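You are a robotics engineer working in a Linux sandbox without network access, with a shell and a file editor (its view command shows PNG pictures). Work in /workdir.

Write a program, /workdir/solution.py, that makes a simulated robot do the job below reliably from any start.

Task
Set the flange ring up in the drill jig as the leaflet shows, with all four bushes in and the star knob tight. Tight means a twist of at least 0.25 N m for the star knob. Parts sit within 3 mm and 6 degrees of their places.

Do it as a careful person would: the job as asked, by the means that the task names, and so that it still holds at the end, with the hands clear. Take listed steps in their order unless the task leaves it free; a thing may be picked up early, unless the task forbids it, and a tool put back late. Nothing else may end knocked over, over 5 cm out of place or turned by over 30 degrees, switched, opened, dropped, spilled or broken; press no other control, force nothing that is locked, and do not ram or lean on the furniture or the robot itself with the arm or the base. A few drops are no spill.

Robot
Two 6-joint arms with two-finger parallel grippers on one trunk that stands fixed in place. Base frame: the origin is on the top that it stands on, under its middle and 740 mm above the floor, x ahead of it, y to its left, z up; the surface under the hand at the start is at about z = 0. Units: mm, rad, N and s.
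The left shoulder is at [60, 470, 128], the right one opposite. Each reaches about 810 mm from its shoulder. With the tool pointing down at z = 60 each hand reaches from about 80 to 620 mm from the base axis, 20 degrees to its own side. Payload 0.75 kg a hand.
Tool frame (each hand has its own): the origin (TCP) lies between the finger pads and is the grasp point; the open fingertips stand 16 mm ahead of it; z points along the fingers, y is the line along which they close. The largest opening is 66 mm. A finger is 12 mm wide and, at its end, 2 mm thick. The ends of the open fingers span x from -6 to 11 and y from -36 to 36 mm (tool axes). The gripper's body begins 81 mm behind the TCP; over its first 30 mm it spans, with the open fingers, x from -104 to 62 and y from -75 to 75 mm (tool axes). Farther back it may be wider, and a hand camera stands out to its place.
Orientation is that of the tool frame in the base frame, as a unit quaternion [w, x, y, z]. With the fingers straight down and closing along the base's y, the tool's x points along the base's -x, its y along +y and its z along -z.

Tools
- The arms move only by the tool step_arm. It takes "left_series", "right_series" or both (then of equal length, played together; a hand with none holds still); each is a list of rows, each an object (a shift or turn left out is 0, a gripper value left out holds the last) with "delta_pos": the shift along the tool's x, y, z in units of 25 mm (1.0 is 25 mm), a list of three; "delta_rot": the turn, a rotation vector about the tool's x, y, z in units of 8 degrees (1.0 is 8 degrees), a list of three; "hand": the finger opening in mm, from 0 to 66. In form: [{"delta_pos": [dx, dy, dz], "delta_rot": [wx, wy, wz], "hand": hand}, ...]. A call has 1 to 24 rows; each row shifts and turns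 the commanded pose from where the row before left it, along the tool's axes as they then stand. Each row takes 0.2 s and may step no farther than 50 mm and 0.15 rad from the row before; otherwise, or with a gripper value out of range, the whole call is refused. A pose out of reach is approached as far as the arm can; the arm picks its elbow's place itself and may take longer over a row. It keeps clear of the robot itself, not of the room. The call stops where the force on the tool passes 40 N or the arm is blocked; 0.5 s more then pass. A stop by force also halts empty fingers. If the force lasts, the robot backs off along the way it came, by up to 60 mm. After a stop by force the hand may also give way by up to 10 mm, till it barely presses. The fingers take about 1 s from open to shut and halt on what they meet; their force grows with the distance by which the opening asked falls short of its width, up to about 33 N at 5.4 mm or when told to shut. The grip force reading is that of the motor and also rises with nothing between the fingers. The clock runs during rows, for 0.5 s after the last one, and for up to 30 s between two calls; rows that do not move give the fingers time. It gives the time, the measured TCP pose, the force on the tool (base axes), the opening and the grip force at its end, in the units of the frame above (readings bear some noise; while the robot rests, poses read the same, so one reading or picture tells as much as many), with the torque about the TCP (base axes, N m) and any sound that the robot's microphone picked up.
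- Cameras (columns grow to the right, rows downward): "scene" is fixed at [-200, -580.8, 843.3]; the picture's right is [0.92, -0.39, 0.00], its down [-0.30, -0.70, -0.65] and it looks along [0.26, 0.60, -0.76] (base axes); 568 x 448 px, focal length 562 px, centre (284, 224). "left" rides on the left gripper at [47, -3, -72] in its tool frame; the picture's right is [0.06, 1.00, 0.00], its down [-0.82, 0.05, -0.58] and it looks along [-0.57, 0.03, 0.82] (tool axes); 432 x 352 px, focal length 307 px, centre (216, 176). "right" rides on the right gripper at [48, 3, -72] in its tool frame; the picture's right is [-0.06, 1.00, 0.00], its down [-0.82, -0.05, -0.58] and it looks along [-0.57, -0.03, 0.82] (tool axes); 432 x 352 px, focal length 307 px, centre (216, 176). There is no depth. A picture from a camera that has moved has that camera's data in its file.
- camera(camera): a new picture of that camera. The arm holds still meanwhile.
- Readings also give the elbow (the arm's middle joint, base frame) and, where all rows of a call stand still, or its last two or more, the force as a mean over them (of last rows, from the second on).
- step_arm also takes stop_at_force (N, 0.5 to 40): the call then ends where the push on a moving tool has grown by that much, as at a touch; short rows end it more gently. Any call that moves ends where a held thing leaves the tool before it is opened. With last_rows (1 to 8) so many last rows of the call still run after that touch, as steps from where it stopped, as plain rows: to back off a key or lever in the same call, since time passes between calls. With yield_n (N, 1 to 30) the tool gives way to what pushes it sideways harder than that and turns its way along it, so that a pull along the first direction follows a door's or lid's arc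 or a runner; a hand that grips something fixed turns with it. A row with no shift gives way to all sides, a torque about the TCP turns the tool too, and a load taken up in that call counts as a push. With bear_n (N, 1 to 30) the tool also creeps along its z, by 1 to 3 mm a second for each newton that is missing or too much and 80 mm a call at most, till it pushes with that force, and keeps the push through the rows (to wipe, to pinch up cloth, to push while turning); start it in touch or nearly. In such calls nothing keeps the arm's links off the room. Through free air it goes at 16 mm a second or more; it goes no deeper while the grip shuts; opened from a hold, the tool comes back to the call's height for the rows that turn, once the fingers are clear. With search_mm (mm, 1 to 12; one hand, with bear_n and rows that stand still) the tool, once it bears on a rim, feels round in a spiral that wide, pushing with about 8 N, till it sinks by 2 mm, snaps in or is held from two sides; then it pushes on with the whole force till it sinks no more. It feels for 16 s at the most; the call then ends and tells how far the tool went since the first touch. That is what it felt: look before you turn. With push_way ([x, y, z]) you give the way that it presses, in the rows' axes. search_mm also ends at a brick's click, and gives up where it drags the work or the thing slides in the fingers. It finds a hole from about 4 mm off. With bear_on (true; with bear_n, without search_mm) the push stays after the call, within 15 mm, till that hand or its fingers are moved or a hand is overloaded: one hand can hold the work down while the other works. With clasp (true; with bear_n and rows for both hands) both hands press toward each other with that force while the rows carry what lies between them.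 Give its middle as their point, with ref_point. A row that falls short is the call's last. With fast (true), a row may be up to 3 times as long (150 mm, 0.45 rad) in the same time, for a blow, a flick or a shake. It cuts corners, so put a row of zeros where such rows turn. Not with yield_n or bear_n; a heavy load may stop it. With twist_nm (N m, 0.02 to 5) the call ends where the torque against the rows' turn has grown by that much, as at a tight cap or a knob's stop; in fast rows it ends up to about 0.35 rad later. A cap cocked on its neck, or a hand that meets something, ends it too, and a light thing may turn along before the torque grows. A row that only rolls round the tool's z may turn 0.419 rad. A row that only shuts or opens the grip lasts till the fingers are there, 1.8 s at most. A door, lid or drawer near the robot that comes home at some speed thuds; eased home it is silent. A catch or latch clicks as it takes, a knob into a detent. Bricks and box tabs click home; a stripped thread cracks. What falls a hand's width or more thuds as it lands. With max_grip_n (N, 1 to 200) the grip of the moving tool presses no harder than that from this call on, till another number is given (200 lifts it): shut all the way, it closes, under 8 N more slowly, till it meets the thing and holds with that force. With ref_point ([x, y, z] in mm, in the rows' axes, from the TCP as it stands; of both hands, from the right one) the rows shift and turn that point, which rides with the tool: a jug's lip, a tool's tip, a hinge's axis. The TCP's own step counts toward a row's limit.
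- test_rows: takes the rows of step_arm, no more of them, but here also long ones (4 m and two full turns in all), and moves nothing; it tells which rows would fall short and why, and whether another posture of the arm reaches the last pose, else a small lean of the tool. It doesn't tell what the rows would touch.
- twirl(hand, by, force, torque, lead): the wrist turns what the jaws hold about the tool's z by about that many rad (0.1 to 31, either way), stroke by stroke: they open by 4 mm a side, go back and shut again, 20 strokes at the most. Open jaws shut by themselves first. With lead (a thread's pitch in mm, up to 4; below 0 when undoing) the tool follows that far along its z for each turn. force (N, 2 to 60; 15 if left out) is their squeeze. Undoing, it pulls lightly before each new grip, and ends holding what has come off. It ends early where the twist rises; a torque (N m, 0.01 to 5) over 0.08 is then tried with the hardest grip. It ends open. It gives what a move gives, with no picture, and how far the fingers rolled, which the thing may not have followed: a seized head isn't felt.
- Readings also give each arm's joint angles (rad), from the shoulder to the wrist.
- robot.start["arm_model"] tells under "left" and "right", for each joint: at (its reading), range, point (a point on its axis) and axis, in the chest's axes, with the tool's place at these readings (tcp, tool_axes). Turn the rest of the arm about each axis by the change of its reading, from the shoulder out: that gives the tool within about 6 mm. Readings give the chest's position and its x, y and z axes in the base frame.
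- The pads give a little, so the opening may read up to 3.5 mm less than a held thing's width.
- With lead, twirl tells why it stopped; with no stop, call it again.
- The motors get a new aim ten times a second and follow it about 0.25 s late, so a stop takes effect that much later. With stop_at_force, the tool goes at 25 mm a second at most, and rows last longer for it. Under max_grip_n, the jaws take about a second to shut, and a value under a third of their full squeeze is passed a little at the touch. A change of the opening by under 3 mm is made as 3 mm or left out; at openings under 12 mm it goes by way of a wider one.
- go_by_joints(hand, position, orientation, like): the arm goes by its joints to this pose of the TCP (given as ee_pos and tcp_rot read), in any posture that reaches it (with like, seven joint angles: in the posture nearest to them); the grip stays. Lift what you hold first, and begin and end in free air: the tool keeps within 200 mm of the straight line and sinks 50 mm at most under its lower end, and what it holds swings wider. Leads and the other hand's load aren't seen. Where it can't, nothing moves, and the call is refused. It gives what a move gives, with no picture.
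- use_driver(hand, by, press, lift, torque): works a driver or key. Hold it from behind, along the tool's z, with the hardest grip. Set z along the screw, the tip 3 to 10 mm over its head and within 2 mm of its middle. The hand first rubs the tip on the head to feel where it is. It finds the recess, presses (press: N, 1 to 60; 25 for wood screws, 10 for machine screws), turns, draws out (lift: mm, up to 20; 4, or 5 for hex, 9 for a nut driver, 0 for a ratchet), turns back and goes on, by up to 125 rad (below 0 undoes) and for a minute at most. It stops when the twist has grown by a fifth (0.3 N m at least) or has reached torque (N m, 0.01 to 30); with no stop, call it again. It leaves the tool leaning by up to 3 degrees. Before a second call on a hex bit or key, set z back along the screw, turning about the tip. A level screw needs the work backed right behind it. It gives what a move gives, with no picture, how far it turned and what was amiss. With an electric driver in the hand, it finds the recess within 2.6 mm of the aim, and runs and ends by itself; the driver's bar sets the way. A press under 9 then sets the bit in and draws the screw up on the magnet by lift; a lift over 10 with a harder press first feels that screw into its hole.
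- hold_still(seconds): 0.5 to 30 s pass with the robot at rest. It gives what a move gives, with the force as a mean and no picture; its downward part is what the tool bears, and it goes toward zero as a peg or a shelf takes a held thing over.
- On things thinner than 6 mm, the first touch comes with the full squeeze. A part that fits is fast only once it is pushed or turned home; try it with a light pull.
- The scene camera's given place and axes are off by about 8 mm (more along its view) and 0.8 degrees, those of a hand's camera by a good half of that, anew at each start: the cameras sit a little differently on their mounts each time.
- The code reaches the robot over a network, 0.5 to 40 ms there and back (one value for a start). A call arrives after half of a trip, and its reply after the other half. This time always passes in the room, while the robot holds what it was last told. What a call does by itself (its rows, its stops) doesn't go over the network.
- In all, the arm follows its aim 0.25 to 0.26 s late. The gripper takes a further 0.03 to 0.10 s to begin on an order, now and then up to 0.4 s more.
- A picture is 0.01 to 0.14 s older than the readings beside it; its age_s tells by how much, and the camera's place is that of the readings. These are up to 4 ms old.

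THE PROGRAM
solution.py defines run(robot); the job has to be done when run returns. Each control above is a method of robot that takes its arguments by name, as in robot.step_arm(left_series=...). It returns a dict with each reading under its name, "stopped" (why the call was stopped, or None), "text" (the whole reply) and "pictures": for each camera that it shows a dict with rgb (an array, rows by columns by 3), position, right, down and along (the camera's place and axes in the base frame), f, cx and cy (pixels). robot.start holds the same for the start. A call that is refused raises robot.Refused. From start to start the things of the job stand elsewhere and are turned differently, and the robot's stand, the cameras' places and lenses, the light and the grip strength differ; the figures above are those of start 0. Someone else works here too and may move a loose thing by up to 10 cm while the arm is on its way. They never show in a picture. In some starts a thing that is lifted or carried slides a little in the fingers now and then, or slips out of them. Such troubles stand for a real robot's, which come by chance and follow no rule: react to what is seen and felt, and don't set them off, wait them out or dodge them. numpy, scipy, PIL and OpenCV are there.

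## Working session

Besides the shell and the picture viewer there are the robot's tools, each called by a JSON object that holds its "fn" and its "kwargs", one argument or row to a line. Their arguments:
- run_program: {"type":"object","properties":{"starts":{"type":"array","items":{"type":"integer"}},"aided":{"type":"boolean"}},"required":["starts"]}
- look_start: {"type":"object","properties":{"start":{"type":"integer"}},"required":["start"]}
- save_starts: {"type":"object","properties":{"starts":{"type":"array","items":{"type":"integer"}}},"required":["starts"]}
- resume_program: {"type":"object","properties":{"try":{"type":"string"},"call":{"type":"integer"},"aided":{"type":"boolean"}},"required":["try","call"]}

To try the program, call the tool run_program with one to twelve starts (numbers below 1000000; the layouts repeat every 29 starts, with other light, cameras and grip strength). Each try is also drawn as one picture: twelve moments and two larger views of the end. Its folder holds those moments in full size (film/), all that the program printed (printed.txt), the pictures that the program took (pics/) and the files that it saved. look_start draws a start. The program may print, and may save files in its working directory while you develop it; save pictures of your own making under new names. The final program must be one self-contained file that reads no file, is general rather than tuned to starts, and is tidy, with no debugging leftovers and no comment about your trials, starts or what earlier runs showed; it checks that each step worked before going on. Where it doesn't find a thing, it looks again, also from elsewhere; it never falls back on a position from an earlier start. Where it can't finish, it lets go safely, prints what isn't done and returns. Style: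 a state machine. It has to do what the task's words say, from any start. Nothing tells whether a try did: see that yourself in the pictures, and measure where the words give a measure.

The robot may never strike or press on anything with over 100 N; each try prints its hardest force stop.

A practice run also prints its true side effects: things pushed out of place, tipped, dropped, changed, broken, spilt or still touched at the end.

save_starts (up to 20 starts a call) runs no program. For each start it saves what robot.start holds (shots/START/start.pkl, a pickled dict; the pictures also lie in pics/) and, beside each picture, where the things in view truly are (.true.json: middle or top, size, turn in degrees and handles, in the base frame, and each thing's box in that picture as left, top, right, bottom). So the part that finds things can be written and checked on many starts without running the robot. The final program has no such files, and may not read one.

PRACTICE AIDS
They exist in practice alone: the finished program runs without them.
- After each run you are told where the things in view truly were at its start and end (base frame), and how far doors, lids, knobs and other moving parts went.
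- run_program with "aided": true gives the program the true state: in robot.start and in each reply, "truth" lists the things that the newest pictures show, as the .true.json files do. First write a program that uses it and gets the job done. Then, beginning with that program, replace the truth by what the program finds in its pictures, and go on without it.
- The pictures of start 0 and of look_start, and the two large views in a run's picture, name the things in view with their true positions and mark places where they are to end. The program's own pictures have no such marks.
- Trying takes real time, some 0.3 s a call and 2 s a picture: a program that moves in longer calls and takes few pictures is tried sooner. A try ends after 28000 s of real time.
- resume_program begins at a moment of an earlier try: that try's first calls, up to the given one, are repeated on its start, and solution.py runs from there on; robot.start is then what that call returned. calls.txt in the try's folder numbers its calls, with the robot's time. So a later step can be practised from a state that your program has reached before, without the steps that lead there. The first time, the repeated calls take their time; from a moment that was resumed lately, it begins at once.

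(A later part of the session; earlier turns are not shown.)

```bash
cd /workdir && ls -la . src dev runs && cat src/1_geometry.py
```

```text
.:
total 44
drwxr-xr-x  9 agent agent 4096 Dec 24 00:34 .
drwxr-xr-x 22 root  root  4096 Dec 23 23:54 ..
drwxr-xr-x  2 agent agent 4096 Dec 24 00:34 dev
drwxr-xr-x  2 agent agent 4096 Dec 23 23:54 pics
drwxr-xr-x 14 agent agent 4096 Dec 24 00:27 runs
drwxr-xr-x 31 agent agent 4096 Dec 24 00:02 shots
-rw-r--r--  1 agent agent 4894 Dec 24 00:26 solution.py
drwxr-xr-x  2 agent agent 4096 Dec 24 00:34 src
drwxr-xr-x  3 agent agent 4096 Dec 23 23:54 start0
drwxr-xr-x  2 agent agent 4096 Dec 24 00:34 tmp

dev:
total 104
drwxr-xr-x 2 agent agent  4096 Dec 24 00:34 .
drwxr-xr-x 9 agent agent  4096 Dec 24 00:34 ..
-rw-r--r-- 1 agent agent   670 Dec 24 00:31 c1.py
-rw-r--r-- 1 agent agent 37084 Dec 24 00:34 core.py
-rw-r--r-- 1 agent agent   607 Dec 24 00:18 g1.py
-rw-r--r-- 1 agent agent  2594 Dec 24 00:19 g2.py
-rw-r--r-- 1 agent agent  1225 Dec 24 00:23 g3.py
-rw-r--r-- 1 agent agent  1906 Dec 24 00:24 g4.py
-rw-r--r-- 1 agent agent  3506 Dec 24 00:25 g5.py
-rw-r--r-- 1 agent agent  2022 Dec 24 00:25 g6.py
-rw-r--r-- 1 agent agent  7486 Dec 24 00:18 geo.py
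-rw-r--r-- 1 agent agent  1680 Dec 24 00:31 k1.py
-rwxr-xr-x 1 agent agent   253 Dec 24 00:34 mk.sh
-rw-r--r-- 1 agent agent   710 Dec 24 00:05 mont.py
-rw-r--r-- 1 agent agent  3454 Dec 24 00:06 probe_base.py
-rw-r--r-- 1 agent agent  1486 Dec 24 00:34 t1.py

runs:
total 56
drwxr-xr-x 14 agent agent 4096 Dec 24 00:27 .
drwxr-xr-x  9 agent agent 4096 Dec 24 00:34 ..
drwxr-xr-x  3 agent agent 4096 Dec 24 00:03 003_start1
drwxr-xr-x  4 agent agent 4096 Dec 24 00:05 004_start0
drwxr-xr-x  4 agent agent 4096 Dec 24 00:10 005_start20
drwxr-xr-x  4 agent agent 4096 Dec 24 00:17 006_start20
drwxr-xr-x  4 agent agent 4096 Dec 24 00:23 007_start13
drwxr-xr-x  4 agent agent 4096 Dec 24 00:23 007_start20
drwxr-xr-x  4 agent agent 4096 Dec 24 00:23 007_start3
drwxr-xr-x  4 agent agent 4096 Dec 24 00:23 007_start7
drwxr-xr-x  4 agent agent 4096 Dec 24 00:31 008_start13
drwxr-xr-x  4 agent agent 4096 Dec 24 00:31 008_start20
drwxr-xr-x  4 agent agent 4096 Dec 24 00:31 008_start24
drwxr-xr-x  4 agent agent 4096 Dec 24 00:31 008_start7

src:
total 52
drwxr-xr-x 2 agent agent  4096 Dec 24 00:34 .
drwxr-xr-x 9 agent agent  4096 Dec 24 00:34 ..
-rw-r--r-- 1 agent agent 12473 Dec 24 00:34 1_geometry.py
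-rw-r--r-- 1 agent agent 13742 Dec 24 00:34 2_vision.py
-rw-r--r-- 1 agent agent 10869 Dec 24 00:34 3_belief.py
"""Set the flange ring up in the drill jig, in the order of the leaflet.

Three rest buttons, centring boss, flange ring, bush plate, four drill bushes,
thrust collar and star knob go on one after the other, then the knob is
tightened. Outline models of the parts are fitted to the pictures; one Kalman
filter turns these fits into the places of the parts and into the errors of the
arms' readings. The job itself is the state machine in class Job.

Units: mm, rad, N. Poses are 4 x 4 matrices.
"""
import itertools
from dataclasses import dataclass
from functools import cached_property

import cv2
import numpy as np
from scipy.ndimage import gaussian_filter1d
from scipy.spatial.transform import Rotation

DEG = np.pi / 180


# ---------------------------------------------------------------- poses

def rot_x(angle):
    c, s = np.cos(angle), np.sin(angle)
    return np.array([[1, 0, 0], [0, c, -s], [0, s, c]])


def rot_y(angle):
    c, s = np.cos(angle), np.sin(angle)
    return np.array([[c, 0, s], [0, 1, 0], [-s, 0, c]])


def rot_z(angle):
    c, s = np.cos(angle), np.sin(angle)
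    return np.array([[c, -s, 0], [s, c, 0], [0, 0, 1]])


def make_pose(position=(0, 0, 0), rotation=None):
    pose = np.eye(4)
    pose[:3, 3] = position
    if rotation is not None:
        pose[:3, :3] = rotation
    return pose


def level_pose(x=0.0, y=0.0, z=0.0, yaw=0.0):
    return make_pose((x, y, z), rot_z(yaw))


def raised(pose, height):
    return level_pose(z=height) @ pose


def inverse(pose):
    return make_pose(-pose[:3, :3].T @ pose[:3, 3], pose[:3, :3].T)


def from_twist(twist):
    """Pose for a shift and a rotation vector, six numbers in all."""
    return make_pose(twist[:3], cv2.Rodrigues(np.array(twist[3:], float))[0])


def to_twist(pose):
    return np.r_[pose[:3, 3], Rotation.from_matrix(pose[:3, :3]).as_rotvec()]


def adjoint(pose):
    """Matrix that carries a small twist out of the pose's own frame."""
    rotation = pose[:3, :3]
    lever = np.cross(pose[:3, 3], rotation.T).T
    return np.block([[rotation, lever], [np.zeros((3, 3)), rotation]])


def transform(pose, points):
    return np.asarray(points) @ pose[:3, :3].T + pose[:3, 3]


def wrap(angle):
    return (angle + np.pi) % (2 * np.pi) - np.pi


def yaw_of(pose):
    """Heading of a level part, or of a hand that points down."""
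    return np.arctan2(-pose[0, 1], pose[1, 1])


def tilt_of(pose):
    return np.arccos(np.clip(pose[2, 2], -1, 1))


def spread(across, up, tilt_deg, yaw_deg):
    """Standard deviations of a twist."""
    return np.array([across, across, up, tilt_deg * DEG, tilt_deg * DEG, yaw_deg * DEG])


# ---------------------------------------------------------------- part models

def ring_points(radius, z, count=8, x=0.0, y=0.0):
    angles = np.arange(count) * 2 * np.pi / count
    return np.c_[x + radius * np.cos(angles), y + radius * np.sin(angles), np.full(count, z)]


def edge_samples(start, end, spacing, sure=True):
    """Rows of point, step along the edge, and whether the edge always shows."""
    start, end = np.array(start, float), np.array(end, float)
    count = max(1, round(np.linalg.norm(end - start) / spacing))
    step = (end - start) / count
    points = start + (np.arange(count)[:, None] + 0.5) * step
    return np.c_[points, np.tile(np.r_[step, sure], (count, 1))]


class Shape:
    """How a part looks: its edges, the upright cylinders it is made of, its colours."""

    def __init__(self, radius, height, period=0.0):
        self.radius, self.height = radius, height
        self.period = period          # turn after which it looks the same; 0 if round
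        self.edges = np.zeros((0, 7))
        self.walls, self.solids, self.patches = [], [], []

    def add_rim(self, radius, z, x=0.0, y=0.0, sure=True):
        count = int(14 * np.sqrt(radius))
        points = ring_points(radius, z, count, x, y)
        steps = (np.roll(points, -1, 0) - np.roll(points, 1, 0)) / 2
        self.edges = np.r_[self.edges, np.c_[points, steps, np.full(count, sure)]]

    def add_outline(self, corners, z, sure=True):
        for start, end in zip(corners, np.roll(corners, -1, 0)):
            self.edges = np.r_[self.edges, edge_samples([*start, z], [*end, z], 3.5, sure)]

    def add_slab(self, left, right, half_width, corner, z):
        inner = half_width - corner
        half = [(right, inner), (right - corner, half_width), (left + corner, half_width), (left, inner)]
        self.add_outline(half + [(x, -y) for x, y in half[::-1]], z)

    def add_post(self, radius, low, high, x=0.0, bore=0.0, wall=True):
        self.solids.append((x, radius, bore, low, high))
        if wall:
            self.walls.append((x, radius, low + 1, high - 1))

    def add_patch(self, material, points):
        self.patches.append((material, np.array(points, float)))

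    def edges_from(self, eye):
        """All edges, with the cylinders' flanks as they show from this eye point."""
        edges = [self.edges]
        for x, radius, low, high in self.walls:
            distance = np.hypot(eye[0] - x, eye[1])
            if distance > 1.2 * radius:
                for side in (-1, 1):
                    angle = np.arctan2(eye[1], eye[0] - x) + side * np.arccos(radius / distance)
                    foot = x + radius * np.cos(angle), radius * np.sin(angle)
                    edges.append(edge_samples([*foot, low], [*foot, high], 2.5, sure=False))
        return np.vstack(edges)

    def hides(self, points, eye, margin):
        """Which points lie behind the part, if it were wider by the margin."""
        hidden = np.zeros(len(points), bool)
        ray = eye - points
        rise = np.where(abs(ray[:, 2]) < 1e-6, 1e-6, ray[:, 2])
        for x, radius, bore, low, high in self.solids:
            levels = np.array([[low + 0.3], [high - 0.3]])
            enter, leave = np.sort(np.clip((levels - points[:, 2]) / rise, 0, 1), axis=0)
            offset, run = points[:, :2] - (x, 0), ray[:, :2]
            nearest = np.clip(-(offset * run).sum(1) / ((run ** 2).sum(1) + 1e-9), enter, leave)
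            near, first, last = (np.linalg.norm(offset + t[:, None] * run, axis=1)
                                 for t in (nearest, enter, leave))
            hidden |= (leave > enter) & (near < radius + margin) & (np.maximum(first, last) > bore - margin)
        return hidden


JIG_TOP, STUD_TOP, PIN_X = 15.0, 93.0, 72.0
BUTTON_HOLES = [(42 * np.cos(a * DEG), 42 * np.sin(a * DEG)) for a in (90, 210, 330)]
BUSH_HOLES = [(40 * np.cos(a * DEG), 40 * np.sin(a * DEG)) for a in (45, 135, 225, 315)]
STAND_TOP, STAND_PITCH = 16.0, 48.0
PLATE_TOP = 12.0


def stand_slots(count):
    return (np.arange(count) - (count - 1) / 2) * STAND_PITCH


def jig_shape():
    shape = Shape(100, STUD_TOP, 2 * np.pi)
    shape.add_slab(-63.7, 89.7, 61.7, 7.9, JIG_TOP - 0.1)
    for x, y in BUTTON_HOLES:
        shape.add_rim(4.3, JIG_TOP - 0.3, x, y)
    shape.add_post(5.8, JIG_TOP, 80)
    shape.add_post(4.8, 80, STUD_TOP - 1, wall=False)
    shape.add_rim(4.0, STUD_TOP, sure=False)
    shape.add_post(8.7, JIG_TOP, 41, PIN_X)
    shape.add_rim(8.7, 41, PIN_X, sure=False)
    shape.add_post(4.8, 41, 62, PIN_X)
    shape.add_rim(3.1, 63.6, PIN_X, sure=False)
    shape.add_patch("iron", [(x, y, JIG_TOP) for x in (-54, -20, 48, 80) for y in (-52, -20, 20, 52)])
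    shape.add_patch("bench", [(x, y, 0) for x in (-50, 13, 76) for y in (-80, 80)]
                    + [(x, y, 0) for x in (-82, 108) for y in (-45, 0, 45)])
    return shape


def stand_shape(count):
    end = stand_slots(count)[-1] + 22
    shape = Shape(end, STAND_TOP, np.pi)
    shape.add_slab(-end, end, 22, 5.1, STAND_TOP - 0.2)
    between = stand_slots(count - 1)
    shape.add_patch("wood", [(x, y, STAND_TOP) for x in between for y in (-14, 0, 14)]
                    + [(x, y, STAND_TOP) for x in (8 - end, end - 8) for y in (-14, 14)])
    shape.add_patch("bench", [(x, y, 4) for x in stand_slots(count) for y in (-36, 36)])
    shape.add_patch("bench", [(x, y, 4) for x in (-end - 14, end + 14) for y in (-12, 0, 12)])
    return shape


def button_shape():
    shape = Shape(8, 12)
    shape.add_post(8, 0, 11.5)
    shape.add_rim(7.9, 11.55)
    shape.add_rim(7.8, 0.3, sure=False)
    shape.add_patch("black", ring_points(4.5, 12))
    return shape


def bush_shape():
    shape = Shape(9, 14)
    shape.add_post(9, 0, 13.4, bore=4.2)
    shape.add_rim(8.5, 14)
    shape.add_rim(8.8, 0.3, sure=False)
    shape.add_rim(4.0, 14, sure=False)
    shape.add_rim(3.2, 13.1)
    shape.add_patch("steel", ring_points(6.2, 14))
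    shape.add_patch("dark", ring_points(1, 13.5, 3))
    return shape


def boss_shape():
    shape = Shape(28.5, 50)
    shape.add_post(28.5, 0, 22.5)
    shape.add_post(26.7, 22.5, 26, wall=False)
    shape.add_post(11.9, 26, 48.5, bore=6.5)
    shape.add_rim(28.5, 22.3, sure=False)
    shape.add_rim(26.7, 26)
    shape.add_rim(10.5, 50)
    shape.add_rim(6.9, 50)
    shape.add_patch("steel", np.r_[ring_points(21, 26), ring_points(9, 50, 4)])
    shape.add_patch("bench", ring_points(46, 10, 12))
    return shape


def flange_shape():
    shape = Shape(51, 16)
    shape.add_post(51, 0, 15.7, bore=29.3)
    shape.add_rim(50.6, 16)
    shape.add_rim(29.7, 16)
    shape.add_patch("steel", ring_points(40, 16, 12))
    shape.add_patch("bench", ring_points(66, 6, 12))
    shape.add_patch("bench", ring_points(10, 8, 4))
    return shape


def plate_shape():
    shape = Shape(60, 28, 2 * np.pi)
    flank = np.arccos(40 / PIN_X)
    back, nose = np.linspace(flank, 2 * np.pi - flank, 66), np.linspace(-flank, flank, 10)
    shape.add_outline(np.r_[np.c_[np.cos(back), np.sin(back)] * 53.5,
                            np.c_[np.cos(nose), np.sin(nose)] * 13.5 + (PIN_X, 0)], PLATE_TOP)
    for share in (0, 0.25, 0.5, 0.75, 1):
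        shape.add_post(53.5 - 40 * share, 0, PLATE_TOP, PIN_X * share, wall=False)
    for x, y in BUSH_HOLES:
        shape.add_rim(7.25, PLATE_TOP, x, y)
    shape.add_rim(6.35, PLATE_TOP, PIN_X)
    shape.add_post(17.2, PLATE_TOP, 27, bore=12.5)
    shape.add_rim(17.3, 27.2, sure=False)
    shape.add_rim(12.5, 27.2)
    shape.add_patch("red", [*ring_points(46, PLATE_TOP, 4), *ring_points(27, PLATE_TOP, 4)])
    shape.add_patch("red", [(58, 10, PLATE_TOP), (58, -10, PLATE_TOP), (82, 0, PLATE_TOP)])
    shape.add_patch("bench", [*ring_points(68, 4, 12)[2:11], (70, 36, 4), (70, -36, 4), (100, 0, 4)])
    return shape


def collar_shape():
    shape = Shape(18, 12)
    shape.add_post(18, 0, 11.5, bore=7.4)
    shape.add_rim(17.5, 12)
    shape.add_rim(18, 0.5, sure=False)
    shape.add_rim(7.35, 12)
    shape.add_rim(6.3, 10.9, sure=False)
    shape.add_patch("brass", ring_points(12.5, 12))
    shape.add_patch("bench", ring_points(30, 5, 10))
    return shape


def knob_outline(mean=22.45, swing=1.8, count=80):
    angles = np.arange(count) * 2 * np.pi / count
    radii = mean + swing * np.cos(5 * angles) - 0.25 * np.cos(10 * angles)
    return radii[:, None] * np.c_[np.cos(angles), np.sin(angles)]


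def knob_shape():
    shape = Shape(24, 28, 2 * np.pi / 5)
    shape.add_post(23, 12, 24.7, wall=False)
    shape.add_post(13, 0, 12, wall=False)
    shape.add_post(19, 24.7, 28, wall=False)
    shape.add_outline(knob_outline(), 24.7)
    shape.add_outline(knob_outline(19.8, 1.57), 28, sure=False)
    shape.add_rim(8.6, 28)
    shape.add_rim(6.3, 28)
    shape.add_patch("black", ring_points(15, 28, 10))
    shape.add_patch("brass", ring_points(7.5, 28))
    shape.add_patch("bench", ring_points(40, 16, 10))
    return shape


def finger_corners(gap, side):
    """Outline of a finger as the hand camera sees it, from between the fingertips."""
    inner = gap / 2
    corners = np.array([(-26.3, inner + 6, -60), (-4.8, inner, 0), (4.8, inner, 0),
                        (4.8, inner + 2.7, 0), (17.5, inner + 27.2, -60)])
    return corners * (1, side, 1)


def fingers_shape(gap):
    shape = Shape(0, 0)
    for side in (-1, 1):
        far_root, far_tip, near_tip, outer_tip, near_root = finger_corners(gap, side)
        for start, end in ((far_tip, (far_tip + far_root) / 2), (far_tip, near_tip),
                           (outer_tip, (3 * outer_tip + near_root) / 4)):
            samples = edge_samples(start, end, 0.8)[1:-1]
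            shape.edges = np.r_[shape.edges, samples]
            inward = (-1.5, 0, 0) if start is outer_tip else (0, 1.5 * side, 0)
            shape.add_patch("finger", samples[::3, :3] + inward)
    return shape
```

```bash
cd /workdir && cat src/2_vision.py
```

```text
# ---------------------------------------------------------------- pictures

def soft_step(value, middle, width):
    return np.clip((value - middle) / width + 0.5, 0, 1)


class View:
    """One picture, with what is needed to read edges and colours from it."""

    def __init__(self, picture, rig, gap=None):
        self.rgb = np.asarray(picture["rgb"], np.float32)
        self.focal = picture["f"]
        self.centre = np.array([picture["cx"], picture["cy"]]) - 0.5
        self.rig, self.gap = rig, gap
        self.stated = stated_camera_pose(picture)
        self.usable = np.zeros(self.rgb.shape[:2], np.uint8)
        self.usable[3:-3, 3:-3] = 1

    def project(self, points):
        """Pixels of points given in the camera's frame."""
        return points[..., :2] / np.maximum(points[..., 2:], 5) * self.focal + self.centre

    def index(self, pixels):
        rows, columns = self.usable.shape
        return (np.clip(np.rint(pixels[..., 1]), 0, rows - 1).astype(int),
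                np.clip(np.rint(pixels[..., 0]), 0, columns - 1).astype(int))

    def shows(self, points):
        return self.usable[self.index(self.project(points))] > 0

    def mask_fingers(self, grip_in_camera):
        for side in (-1, 1):
            corners = finger_corners(self.gap, side)
            corners = np.r_[corners, corners[[-1, 0]] + (0, 80 * side, 0)]
            pixels = self.project(transform(grip_in_camera, corners))
            pixels[0] += 2 * (pixels[0] - pixels[1])
            pixels[-1, 1] = pixels[0, 1]
            outline = [np.rint(pixels).astype(np.int32)]
            cv2.fillPoly(self.usable, outline, 0)
            cv2.polylines(self.usable, outline, True, 0, 7)

    @cached_property
    def tint(self):
        """Log of red to green, of blue to green and of brightness, less those of the bench."""
        logs = np.log(cv2.GaussianBlur(self.rgb, (0, 0), 0.7) + 8)
        tint = np.dstack([logs[..., 0] - logs[..., 1], logs[..., 2] - logs[..., 1], logs.mean(2)])
        lit = tint[(tint[..., 2] > 3.7) & (tint[..., 1] < 0.25) & (self.usable > 0)]
        if len(lit) > 500:
            greenest = np.median(lit[lit[:, 0] < np.percentile(lit[:, 0], 6) + 0.12], axis=0)
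            if self.rig.bench_tint is None or greenest[0] < self.rig.bench_tint[0] + 0.08:
                self.rig.bench_tint = greenest
        return tint if self.rig.bench_tint is None else tint - self.rig.bench_tint

    def likeness(self, material, index):
        """How well the pixels' colours suit a material, from 0 to 1."""
        if material == "finger":
            return soft_step(self.rgb[index].mean(-1), 55, -40)
        red, blue, light = np.moveaxis(self.tint[index], -1, 0)
        if material == "bench":
            return soft_step(red, 0.14, -0.08) * soft_step(abs(blue), 0.17, -0.08)
        if material == "red":
            return soft_step(red + blue, 0.65, 0.3)
        if material == "brass":
            return soft_step(blue, -0.22, -0.16) * soft_step(red + blue, 0.6, -0.3)
        if material == "dark":
            return soft_step(light, -0.2, -0.5)
        grey = soft_step(red, 0.15, 0.08) * soft_step(red, 0.6, -0.15) * soft_step(blue, -0.27, 0.1)
        if material == "wood":
            return grey * soft_step(light, 0, 0.3) * np.maximum(soft_step(blue, -0.03, -0.06),
                                                                soft_step(light, 0.5, 0.2))
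        if material == "black":
            return grey * soft_step(light, -0.1, -0.4)
        if material == "iron":
            return grey * soft_step(blue, 0.02, 0.05) * soft_step(light, -0.7, 0.3)
        return grey * soft_step(blue, -0.06, 0.06) * soft_step(light, -0.45, 0.3)

    def colour_scores(self, shape, poses, unseen=0.4):
        """For each pose in the camera's frame, how well each colour patch is met."""
        scores = []
        for material, points in shape.patches:
            seen = np.einsum("kij,nj->kni", poses[:, :3, :3], points) + poses[:, None, :3, 3]
            index = self.index(self.project(seen))
            scores.append(np.where(self.usable[index], self.likeness(material, index), unseen).mean(1))
        return np.array(scores).T

    @cached_property
    def edge_maps(self):
        """For eight directions, whether an edge with that normal lies close to a pixel."""
        smooth = cv2.GaussianBlur(self.rgb, (0, 0), 1.0)
        across, down = cv2.Sobel(smooth, -1, 1, 0) / 8, cv2.Sobel(smooth, -1, 0, 1) / 8
        cosine, sine = (across ** 2 - down ** 2).sum(2), 2 * (across * down).sum(2)
        power = np.hypot(cosine, sine) + 1e-6
        strength = soft_step(np.sqrt(power) / (1.5 + 0.02 * smooth.mean(2)), 1.3, 1.6)
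        maps = []
        for angle in np.arange(8) * np.pi / 4:
            aligned = soft_step((cosine * np.cos(angle) + sine * np.sin(angle)) / power, 0.7, 0.4)
            near = cv2.GaussianBlur(cv2.dilate(strength * aligned, np.ones((3, 3))), (0, 0), 1.0)
            maps.append(np.where(self.usable, near, 0.3))
        return np.array(maps, np.float32)

    def trace(self, pixels, normals, reach):
        """Edges along each normal: their offsets in pixels and strengths from 0 to 1."""
        offsets = np.arange(-reach - 2, reach + 2.25, 0.5)
        profile = 0
        for shift in (-1, 0, 1):
            beside = pixels + shift * normals[:, ::-1] * (1, -1)
            grid = (beside[:, None] + offsets[:, None] * normals[:, None]).astype(np.float32)
            profile = profile + cv2.remap(self.rgb, grid, None, cv2.INTER_CUBIC,
                                          borderMode=cv2.BORDER_REPLICATE) / 3
        slope = 2 * np.linalg.norm(gaussian_filter1d(profile, 1.2, axis=1, order=1), axis=2)
        before, middle, after = slope[:, 3:-5], slope[:, 4:-4], slope[:, 5:-3]
        bend = np.minimum(before - 2 * middle + after, -1e-6)
        places = offsets[4:-4] + 0.5 * np.clip(0.5 * (before - after) / bend, -1, 1)
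        contrast = np.maximum(middle / (1.5 + 0.02 * profile[:, 4:-4].mean(2)) - 0.5, 0)
        is_peak = (middle >= before) & (middle > after)
        standing_out = middle / (cv2.dilate(middle, np.ones((1, 13))) + 1e-6)
        return places, is_peak * contrast / (contrast + 1) * soft_step(standing_out, 0.3, 0.4)


def stated_camera_pose(picture):
    axes = np.c_[picture["right"], picture["down"], picture["along"]]
    return make_pose(picture["position"], Rotation.from_matrix(axes).as_matrix())


class Match:
    """Fit of a shape's edges to a picture, from a guessed pose in the camera's frame."""

    EDGE_NOISE = 0.7      # pixels, for each 4 pixels of edge

    def __init__(self, view, shape, guess, covariance, blockers):
        self.view, self.shape, self.guess, self.blockers = view, shape, guess, blockers
        self.root = np.linalg.cholesky(covariance + np.diag(spread(0.02, 0.02, 0.01, 0.01) ** 2))
        self.shift = np.zeros(6)      # twist from the guess, in standard deviations
        self.information, self.pull = np.zeros((6, 6)), np.zeros(6)
        self.support = self.share = 0.0
        if self.sample():
            self.search_picture()
        for reach in (7, 4, 2):
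            if not self.sample():
                self.support = 0.0
                break
            self.refine(reach)
        self.colours = view.colour_scores(shape, self.pose[None], unseen=0.6)[0]

    @property
    def pose(self):
        return self.guess @ from_twist(self.root @ self.shift)

    def sample(self):
        """Pick the edge points in sight; note how they move with the pose."""
        pose, view = self.pose, self.view
        eye = inverse(pose)[:3, 3]
        edges = self.shape.edges_from(eye)
        edges = edges[~self.shape.hides(edges[:, :3], eye, -0.4)]
        sure_count = edges[:, 6].sum()
        edges = edges[view.shows(transform(pose, edges[:, :3]))]
        for shape, other in self.blockers:
            back = inverse(other)
            edges = edges[~shape.hides(transform(back @ pose, edges[:, :3]), back[:3, 3], 0.8)]
        self.share = edges[:, 6].sum() / max(sure_count, 1)
        if edges[:, 6].sum() < 10:
            return False
        points = transform(pose, edges[:, :3])
        self.pixels = view.project(points)
        steps = view.project(transform(pose, edges[:, :3] + edges[:, 3:6])) - self.pixels
        lengths = np.linalg.norm(steps, axis=1) + 1e-9
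        self.normals = steps[:, ::-1] * (1, -1) / lengths[:, None]
        self.weights, self.sure = np.minimum(lengths / 4, 1), edges[:, 6]
        moves = [np.broadcast_to(axis, points.shape) for axis in np.eye(3)]
        moves += [np.cross(axis, edges[:, :3]) for axis in np.eye(3)]
        moves = np.einsum("ij,knj->nik", pose[:3, :3], np.array(moves))
        depth = points[:, 2, None, None]
        self.flow = view.focal / depth * (moves[:, :2] - points[:, :2, None] / depth * moves[:, 2:])
        self.slopes = np.einsum("ni,nik->nk", self.normals, self.flow)
        return True

    def trial_shifts(self, step, reach, most):
        """Grid of pose changes, `step` pixels apart, along the directions that show most."""
        scaled = self.slopes @ self.root * np.sqrt(2 * self.weights / self.weights.sum())[:, None]
        _, gains, directions = np.linalg.svd(scaled, full_matrices=False)
        spans = np.minimum(3 * gains, reach)
        while np.prod(2 * (spans // step) + 1) > most:
            step *= 1.1
        axes = [np.arange(-(span // step), span // step + 1) * step / max(gain, 1e-6)
                for span, gain in zip(spans, gains)]
        return np.stack(np.meshgrid(*axes), -1).reshape(-1, 6) @ directions, step

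    def search_picture(self):
        """Where the guess may be many pixels off, try out poses from coarse to fine."""
        reach = 150
        while reach > 4:
            shifts, step = self.trial_shifts(3, reach, 9000)
            if len(shifts) < 20:
                return
            some = slice(None, None, len(self.pixels) // 110 + 1)
            twists = (shifts @ self.root.T).astype(np.float32)
            pixels = self.pixels[some] + np.einsum("nik,hk->hni", self.flow[some], twists, optimize=True)
            facing = np.rint(np.arctan2(*self.normals[some].T[::-1]) * 8 / np.pi).astype(int) % 8
            weights = self.weights[some] * (0.5 + self.sure[some])
            scores = self.view.edge_maps[(facing, *self.view.index(pixels))] @ weights / weights.sum()
            scores -= 0.008 * ((self.shift + shifts) ** 2).sum(1)
            best = np.argsort(-scores)[:150]
            pose = self.pose
            poses = np.array([pose @ from_twist(twist) for twist in twists[best]])
            colours = self.view.colour_scores(self.shape, poses).mean(1)
            self.shift = self.shift + shifts[best[np.argmax(scores[best] + 0.5 * colours)]]
            reach = 1.5 * step if step > 3.5 and self.sample() else 0

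    def refine(self, reach):
        places, strengths = self.view.trace(self.pixels, self.normals, reach)
        slopes, rows = self.slopes @ self.root, np.arange(len(places))
        change = np.zeros(6)
        if reach > 2:
            grid = np.arange(-reach, reach + 0.1, 0.25)
            rewards = (strengths[..., None] * np.exp(-(places[..., None] - grid) ** 2 / (0.3 * reach))).max(1)
            shifts, _ = self.trial_shifts(reach / 6, reach * 0.6, 3000)
            cells = np.clip(np.rint((shifts @ slopes.T + reach) * 4), 0, len(grid) - 1).astype(int)
            scores = rewards[rows, cells] @ self.weights / self.weights.sum()
            change = shifts[np.argmax(scores - 0.004 * ((self.shift + shifts) ** 2).sum(1))]
        for width in (1.5, 1.0, 0.7, 0.6):
            misses = places - (slopes @ change)[:, None]
            fitness = strengths / (1 + (misses / (1.5 * width)) ** 2) ** 2
            nearest = fitness.argmax(1)
            weights = self.weights * fitness[rows, nearest] / self.EDGE_NOISE ** 2
            found = places[rows, nearest]
            change = np.linalg.solve(slopes.T * weights @ slopes + np.eye(6),
                                     slopes.T @ (weights * found) - self.shift)
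        self.shift = self.shift + change
        misses = found - slopes @ change
        self.information = self.slopes.T * weights @ self.slopes
        self.pull = self.slopes.T @ (weights * misses)
        met = (abs(misses) < 1.2) & (strengths[rows, nearest] > 0.25)
        self.support = np.average(met, weights=self.weights * self.sure)


def candidates(view, camera, shape, count=3):
    """Level poses on the bench at which the picture has the shape's colours."""
    step = np.clip(shape.radius / 7, 3, 8)
    grid = np.mgrid[WORK_X[0]:WORK_X[1]:step, WORK_Y[0]:WORK_Y[1]:step, 0:1].reshape(3, -1).T
    to_camera = inverse(camera)
    material, points = shape.patches[0]
    probes = ring_points(np.hypot(*points[:, :2].T).min(), points[0, 2], 6)
    index = view.index(view.project(transform(to_camera, grid[:, None] + probes)))
    grid = grid[(view.likeness(material, index) * view.usable[index]).mean(1) > 0.3]
    if not len(grid):
        return []
    yaws = np.arange(0, shape.period, 9 * DEG) if shape.period > 2 else [0.0]
    scores = []
    for yaw in yaws:
        poses = np.tile(to_camera @ level_pose(yaw=yaw), (len(grid), 1, 1))
        poses[:, :3, 3] = transform(to_camera, grid)
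        colours = view.colour_scores(shape, poses)
        scores.append(colours.prod(1) ** (1 / colours.shape[1]))
    scores, found = np.array(scores), []
    while len(found) < count and scores.max() > 0.5:
        turn, place = np.unravel_index(scores.argmax(), scores.shape)
        found.append(level_pose(*grid[place], yaws[turn]))
        scores[:, np.linalg.norm(grid - grid[place], axis=1) < 20] = 0
    return found
```

```bash
cd /workdir && cat src/3_belief.py; cat dev/mk.sh; cat dev/probe_base.py; cat dev/t1.py
```

```text
# ---------------------------------------------------------------- arm geometry

WORK_X, WORK_Y = (-130, 450), (-520, 520)      # the part of the bench that the hands can serve
UPPER_ARM, UPPER_ARM_LEAN = np.hypot(300, 59.55), np.arctan2(59.55, 300)
FOREARM, HAND_LENGTH = 300.0, 199.7
LONGEST_REACH = UPPER_ARM + FOREARM - 8
FINGERTIPS = make_pose((2.8, 0, 17))           # the grip frame, in the tool frame
POINTING_DOWN = make_pose(rotation=np.diag([-1.0, 1, -1]))


def tool_pose(shoulder, joints):
    waist = rot_z(joints[0])
    elbow = shoulder + waist @ rot_y(joints[1] + UPPER_ARM_LEAN)[:, 2] * UPPER_ARM
    forearm = waist @ rot_y(joints[1] + joints[2] - np.pi / 2)
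    hand = forearm @ rot_x(joints[3]) @ rot_y(joints[4]) @ rot_x(joints[5])
    return make_pose(elbow + forearm[:, 0] * FOREARM + hand[:, 0] * HAND_LENGTH, hand @ rot_y(np.pi / 2))


def joint_angles(shoulder, tool):
    """Joints for a tool pose; one that is too far off is drawn in at the same height."""
    wrist = tool[:3, 3] - tool[:3, 2] * HAND_LENGTH - shoulder
    out = min(np.hypot(*wrist[:2]), np.sqrt(max(LONGEST_REACH ** 2 - wrist[2] ** 2, 1)))
    span = np.clip(np.hypot(out, wrist[2]), 50, LONGEST_REACH)
    waist = np.arctan2(wrist[1], wrist[0])
    lift = np.arctan2(out, wrist[2]) - np.arccos((UPPER_ARM ** 2 + span ** 2 - FOREARM ** 2) / (2 * UPPER_ARM * span))
    bend = np.arccos((span ** 2 - UPPER_ARM ** 2 - FOREARM ** 2) / (2 * UPPER_ARM * FOREARM))
    hand = (rot_z(waist) @ rot_y(lift + bend - np.pi / 2)).T @ tool[:3, :3] @ rot_y(-np.pi / 2)
    return np.array([waist, lift - UPPER_ARM_LEAN, bend + UPPER_ARM_LEAN, np.arctan2(hand[1, 0], -hand[2, 0]),
                     np.arccos(np.clip(hand[0, 0], -1, 1)), np.arctan2(hand[0, 1], hand[0, 2])])


def read_tool(reply, side):
    w, x, y, z = reply[side + "_tcp_rot"]
    return make_pose(reply[side + "_ee_pos"], Rotation.from_quat([x, y, z, w]).as_matrix())


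# ---------------------------------------------------------------- what is known

class SceneRig:
    """The fixed camera; its errors are a twist of its stated pose."""

    name = "scene"
    prior = np.r_[8, 8, 14, np.full(3, 0.7 * DEG)]

    def __init__(self):
        self.errors = np.zeros(len(self.prior))
        self.bench_tint = None

    def correct(self, change):
        self.errors = self.errors + change

    def camera(self, errors):
        return self.stated @ from_twist(errors)


class HandRig(SceneRig):
    """An arm with its camera, and the errors that lie between its readings and the truth."""

    MOUNT, JOINTS, FOOT, SAG, LOCAL = slice(0, 6), slice(6, 12), slice(12, 18), slice(18, 20), slice(20, 26)
    prior = np.r_[spread(4, 5, 0.35, 0.35), np.array([1.3, 0.8, 0.8, 3.5, 1.5, 2.5]) * DEG,
                  spread(3, 3, 0.5, 0.1), 0.4 * DEG, 0.6 * DEG, spread(0.5, 0.5, 0.12, 0.12)]

    def __init__(self, side, start):
        super().__init__()
        self.name = side
        self.shoulder = np.add(start["arm_model"][side]["point"][1], np.round(start["chest position"]))
        tool = read_tool(start, side)
        self.joints = joint_angles(self.shoulder, tool)
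        self.stated_mount = inverse(tool) @ stated_camera_pose(start["pictures"][side])

    def grip(self, errors, joints=None):
        """True pose of the fingertips for the joints' readings."""
        joints = self.joints if joints is None else joints
        forearm_out = np.sin(joints[1] + joints[2])
        true = joints + errors[self.JOINTS]
        true[1:3] += errors[self.SAG] * (2 * np.sin(joints[1] + UPPER_ARM_LEAN) + forearm_out - 1.5, forearm_out)
        foot = make_pose(self.shoulder) @ from_twist(errors[self.FOOT])
        return foot @ tool_pose(np.zeros(3), true) @ FINGERTIPS @ from_twist(errors[self.LOCAL])

    def mount(self, errors):
        """True pose of the camera in the grip frame."""
        return inverse(FINGERTIPS) @ self.stated_mount @ from_twist(errors[self.MOUNT])

    def camera(self, errors):
        return self.grip(errors) @ self.mount(errors)

    def joints_for(self, grip):
        """The readings at which the fingertips truly have this pose."""
        tool = grip @ inverse(FINGERTIPS)
        for _ in range(4):
            joints = joint_angles(self.shoulder, tool)
            tool = grip @ inverse(self.grip(self.errors, joints)) @ tool_pose(self.shoulder, joints)
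        return joint_angles(self.shoulder, tool)


class Body:
    """A thing in the room. Its pose is given in its parent: a body, a hand, or None for the bench."""

    prior = np.zeros(6)

    def __init__(self, name, shape):
        self.name, self.shape = name, shape
        self.parent = self.local = None

    def correct(self, change):
        if self.local is not None:
            self.local = self.local @ from_twist(change)

    @property
    def known(self):
        return self.local is not None and (not isinstance(self.parent, Body) or self.parent.known)

    @property
    def pose(self):
        if isinstance(self.parent, HandRig):
            return self.parent.grip(self.parent.errors) @ self.local
        return self.local if self.parent is None else self.parent.pose @ self.local


def pose_slopes(function, errors):
    """A pose that depends on the errors, and its twist for a change of each of them."""
    pose = function(errors)
    changes = inverse(pose) @ np.array([function(errors + step) for step in np.eye(len(errors)) * 1e-6]) / 1e-6
    return pose, changes[:, [0, 1, 2, 2, 0, 1], [3, 3, 3, 1, 2, 0]].T


class Belief:
    """Kalman filter over the rigs' errors and the bodies' poses."""

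    def __init__(self, rigs, bodies):
        self.bodies = bodies
        members = [*rigs, *bodies]
        ends = np.cumsum([len(member.prior) for member in members])
        self.span = {member: slice(end - len(member.prior), end) for member, end in zip(members, ends)}
        self.covariance = np.diag(np.concatenate([member.prior for member in members]) ** 2)

    def fade(self, span, keep, deviations):
        self.covariance[span] *= keep
        self.covariance[:, span] *= keep
        self.covariance[span, span] += np.diag(deviations ** 2)

    def place(self, body, parent, local, deviations):
        body.parent, body.local = parent, local
        self.fade(self.span[body], 0, deviations)

    def loosen(self, body, deviations):
        self.fade(self.span[body], 1, deviations)

    def move_arm(self, rig, joints, jolt=0.0):
        """Take new readings; the error that is peculiar to a posture fades with the way gone."""
        way = np.abs(joints - rig.joints) @ (400, 400, 400, 200, 200, 30) + jolt
        keep = np.exp(-way / 200)
        rig.joints = joints
        rig.errors[rig.LOCAL] *= keep
        end = self.span[rig].stop
        self.fade(slice(end - 6, end), keep, rig.prior[rig.LOCAL] * np.sqrt(1 - keep ** 2))

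    def in_camera(self, rig, body):
        """The body's pose in the camera's frame, and its twist for a change of the state."""
        slopes = np.zeros((6, len(self.covariance)))
        pose, link = np.eye(4), body
        while isinstance(link, Body):
            if link in self.span:
                slopes[:, self.span[link]] = adjoint(inverse(pose))
            pose, link = link.local @ pose, link.parent
        if link is not None and link is not rig:
            pose = link.grip(link.errors) @ pose
        camera, camera_slopes = pose_slopes(rig.mount if link is rig else rig.camera, rig.errors)
        pose = inverse(camera) @ pose
        slopes[:, self.span[rig]] = -adjoint(inverse(pose)) @ camera_slopes
        return pose, slopes

    def match(self, view, body, slack=None):
        """Fit a body to a picture; `slack` is added to what is believed about its place."""
        pose, slopes = self.in_camera(view.rig, body)
        covariance = slopes @ self.covariance @ slopes.T
        if slack is not None:
            covariance = covariance + np.diag(slack ** 2)
        to_camera = inverse(view.rig.camera(view.rig.errors))
        blockers = [(other.shape, to_camera @ other.pose) for other in self.bodies
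                    if other.known and other is not body
                    and np.linalg.norm(other.pose[:2, 3] - body.pose[:2, 3]) < 200]
        return Match(view, body.shape, pose, covariance, blockers)

    def absorb(self, body, match):
        """Correct everything by one fit."""
        total = np.zeros(len(self.covariance))
        for _ in range(3):
            pose, slopes = self.in_camera(match.view.rig, body)
            linked = self.covariance @ slopes.T
            gain = linked @ np.linalg.inv(np.eye(6) + match.information @ slopes @ linked)
            miss = to_twist(inverse(pose) @ match.pose) + slopes @ total
            change = gain @ (match.information @ miss + match.pull) - total
            total += change
            for member, span in self.span.items():
                member.correct(change[span])
        self.covariance -= gain @ match.information @ linked.T
        self.covariance = (self.covariance + self.covariance.T) / 2

    def track(self, view, body, support=0.6, share=0.15):
        """Correct by a body that shows where it is believed to be; tell whether it does."""
        match = self.match(view, body)
        seen = match.support >= support and match.share >= share and match.colours[0] > 0.35
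        if seen:
            self.absorb(body, match)
        return seen

    def detect(self, view, body):
        """Seek a body anywhere on the bench in this picture; tell whether it was found."""
        shape, before = body.shape, (body.parent, body.local, self.covariance.copy())
        deviations = spread(4, 0.05, 0.05, 8 if shape.period else 0)
        turns = {2 * np.pi: (0, np.pi), 2 * np.pi / 5: (0, 24 * DEG, 48 * DEG)}.get(shape.period, (0,))
        middle = make_pose(shape.patches[0][1].mean(0) * (1, 1, 0))
        fits = []
        for pose, turn in itertools.product(candidates(view, view.rig.camera(view.rig.errors), shape), turns):
            self.place(body, None, pose @ middle @ level_pose(yaw=turn) @ inverse(middle), deviations)
            guess, slopes = self.in_camera(view.rig, body)
            doubt = np.sqrt(np.diag(slopes @ self.covariance @ slopes.T))
            doubt[[0, 1, 5]] = deviations[[0, 1, 5]] + np.r_[doubt[2], doubt[2], 0] * 0.5
            match = Match(view, shape, guess, np.diag(doubt ** 2), [])
            if match.support > 0.6 and match.share > 0.55 and match.colours.min() > 0.35:
                fits.append((match.support + match.colours.mean(), body.local, match))
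        if not fits:
            body.parent, body.local, self.covariance = before
            return False
        _, pose, match = max(fits, key=lambda fit: fit[0])
        self.place(body, None, pose, spread(60, 0.05, 0.05, 30 if shape.period else 0))
        self.absorb(body, match)
        return True


#!/bin/bash
# builds dev/core.py (final form) and solution.py (with logging when $1 is given)
cd /workdir; cat src/[0-9]_*.py > dev/core.py
if [ -n "$1" ]; then cat dev/core.py dev/wrap.py > solution.py; [ -f "$1" ] && cat "$1" >> solution.py; fi; true
import numpy as np, pickle, os, sys
from scipy.spatial.transform import Rotation as Rot
np.set_printoptions(precision=2,suppress=True,linewidth=200)
def Q(q): return Rot.from_quat([q[1],q[2],q[3],q[0]]).as_matrix()
def toQ(R):
    q=Rot.from_matrix(R).as_quat(); return [q[3],q[0],q[1],q[2]]
DOWN=np.diag([-1.,1,-1])
def ori(yaw,pitch=0):
    return Rot.from_euler('ZY',[yaw,-pitch],degrees=True).as_matrix()@DOWN
SH={'left':np.array([60,470,128.]),'right':np.array([60,-470,128.])}
UP=np.hypot(300,59.55);UPA=np.arctan2(59.55,300);FORE=300.;HAND=199.7
FL=np.array([[0,0,1.],[0,1,0],[-1,0,0]])
def rx(a): c,s=np.cos(a),np.sin(a);return np.array([[1,0,0],[0,c,-s],[0,s,c]])
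def ry(a): c,s=np.cos(a),np.sin(a);return np.array([[c,0,s],[0,1,0],[-s,0,c]])
def rz(a): c,s=np.cos(a),np.sin(a);return np.array([[c,-s,0],[s,c,0],[0,0,1]])
def fk(h,q):
    A=rz(q[0]);e=SH[h]+A@ry(q[1]+UPA)@[0,0,UP]
    B=A@ry(q[1]+q[2]-np.pi/2);w=e+B[:,0]*FORE
    C=B@rx(q[3])@ry(q[4])@rx(q[5])
    return w+C[:,0]*HAND,C@FL
def ik(h,p,R):
    w=p-R[:,2]*HAND-SH[h];a=np.arctan2(w[1],w[0]);r=np.hypot(w[0],w[1]);d=np.linalg.norm(w)
    if d>UP+FORE-4: return None
    s=np.arctan2(r,w[2])-np.arccos((UP**2+d*d-FORE**2)/(2*UP*d))
    e=np.pi-np.arccos((UP**2+FORE**2-d*d)/(2*UP*FORE))
    q1=s-UPA;q2=e+UPA
    M=(rz(a)@ry(q1+q2-np.pi/2)).T@R@FL.T
    return np.array([a,q1,q2,np.arctan2(M[1,0],-M[2,0]),np.arccos(M[0,0]),np.arctan2(M[0,1],M[0,2])])
LOG=[]
class Arm:
    def __init__(s,robot,h):
        s.r=robot;s.h=h;s.last=robot.start
        s.p=np.array(s.last[h+'_ee_pos']);s.R=Q(s.last[h+'_tcp_rot'])
    def meas(s): return np.array(s.last[s.h+'_ee_pos']),Q(s.last[s.h+'_tcp_rot'])
    def rows(s,p,R,hand=None,step=40,n=1):
        p=np.array(p,float)
        rv=Rot.from_matrix(s.R.T@R).as_rotvec()
        n=int(max(n,np.ceil(np.linalg.norm(p-s.p)/step),np.ceil(np.linalg.norm(rv)/0.14)))
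        rows=[];Rc=s.R
        for i in range(n):
            row={'delta_pos':list(Rc.T@(p-s.p)/n/25),'delta_rot':list(np.degrees(rv/n)/8)}
            if hand is not None: row['hand']=hand
            rows.append(row);Rc=Rc@Rot.from_rotvec(rv/n).as_matrix()
        s.p=p;s.R=R
        return rows
    def play(s,rows,quiet=False,**kw):
        for i in range(0,len(rows),24):
            s.last=s.r.step_arm(**{s.h+'_series':rows[i:i+24]},**kw)
        return s.note(quiet)
    def note(s,quiet=False):
        m,Rm=s.meas()
        LOG.append(dict(kind='move',h=s.h,p=s.p,R=s.R,r=s.last))
        if not quiet: print(s.h,s.p,'err',(m-s.p).round(1),np.degrees(Rot.from_matrix(Rm@s.R.T).as_rotvec()).round(2),s.last['stopped'],s.last['time_s'],s.last[s.h+'_wrist_force'],s.last[s.h+'_finger_gap'])
        return s.last
    def move(s,p,R,hand=None,step=40,n=1,quiet=False,**kw):
        if ik(s.h,np.array(p,float),R) is None:
            print('unreachable',p);return None
        return s.play(s.rows(p,R,hand,step,n),quiet,**kw)
    def goto(s,p,R):
        s.last=s.r.go_by_joints(hand=s.h,position=list(map(float,p)),orientation=toQ(R));s.p=np.array(p,float);s.R=R
        return s.note()
    def shot(s,tag=''):
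        r=s.r.camera(camera=s.h);LOG.append(dict(kind='pic',h=s.h,r=r,last=s.last,tag=tag));return r
    def view(s,target,yaw,pitch,dist,tag=''):
        R=ori(yaw,pitch);d=R@np.array([-.5,0,.866])
        p=np.array(target)-d*dist-R@[47,0,-72]
        if s.move(p,R,quiet=True) is not None: s.shot(tag)
def save(): pickle.dump(LOG,open('log.pkl','wb'))
from core import *
import pickle,json,time,sys
np.set_printoptions(precision=2,suppress=True,linewidth=200)
SH={'jig base':(jig_shape(),13),'button stand':(stand_shape(3),0),'centring boss':(boss_shape(),0),'flange ring':(flange_shape(),0),'bush plate':(plate_shape(),16),'bush stand':(stand_shape(4),0),'thrust collar':(collar_shape(),0),'star knob':(knob_shape(),0)}
if __name__=='__main__':
  for s in range(int(sys.argv[1]),29,2):
    d=pickle.load(open(f'../shots/{s}/start.pkl','rb'));T={t['name']:t for t in json.load(open(f'../shots/{s}/pics/000_scene.true.json'))['things']}
    rig=SceneRig();H=[HandRig(h,d) for h in('left','right')];B=[Body(n,SH[n][0]) for n in SH];b=Belief([rig,*H],B)
    v=View(d['pictures']['scene'],rig);rig.stated=v.stated;o=[];t0=time.time()
    ab=b.absorb;last=[]
    b.absorb=lambda body,m:(last.append(m),ab(body,m))
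    for x in B:
        if b.detect(v,x):
            p=transform(x.pose,[SH[x.name][1],0,0]);t=T.get(x.name);m=last[-1]
            o.append((f"{np.linalg.norm(p[:2]-t['centre'][:2]):3.0f}" if t else '  ?')+(f"/{(yaw_of(x.pose)/DEG-t['yaw']+45)%(x.shape.period/DEG)-45:3.0f}" if x.shape.period>2 and t else '')+f' s{m.support:.2f} c{m.colours.min():.1f}')
        else: o.append('---'+x.name)
    for h in H:
        v=View(d['pictures'][h.name],h,66);f=Body('f',fingers_shape(d[h.name+'_finger_gap']));f.parent=h;f.local=np.eye(4);m=b.match(v,f);o.append(f'F{m.support:.2f}')
    print(s,' | '.join(o),round(time.time()-t0,1))
```

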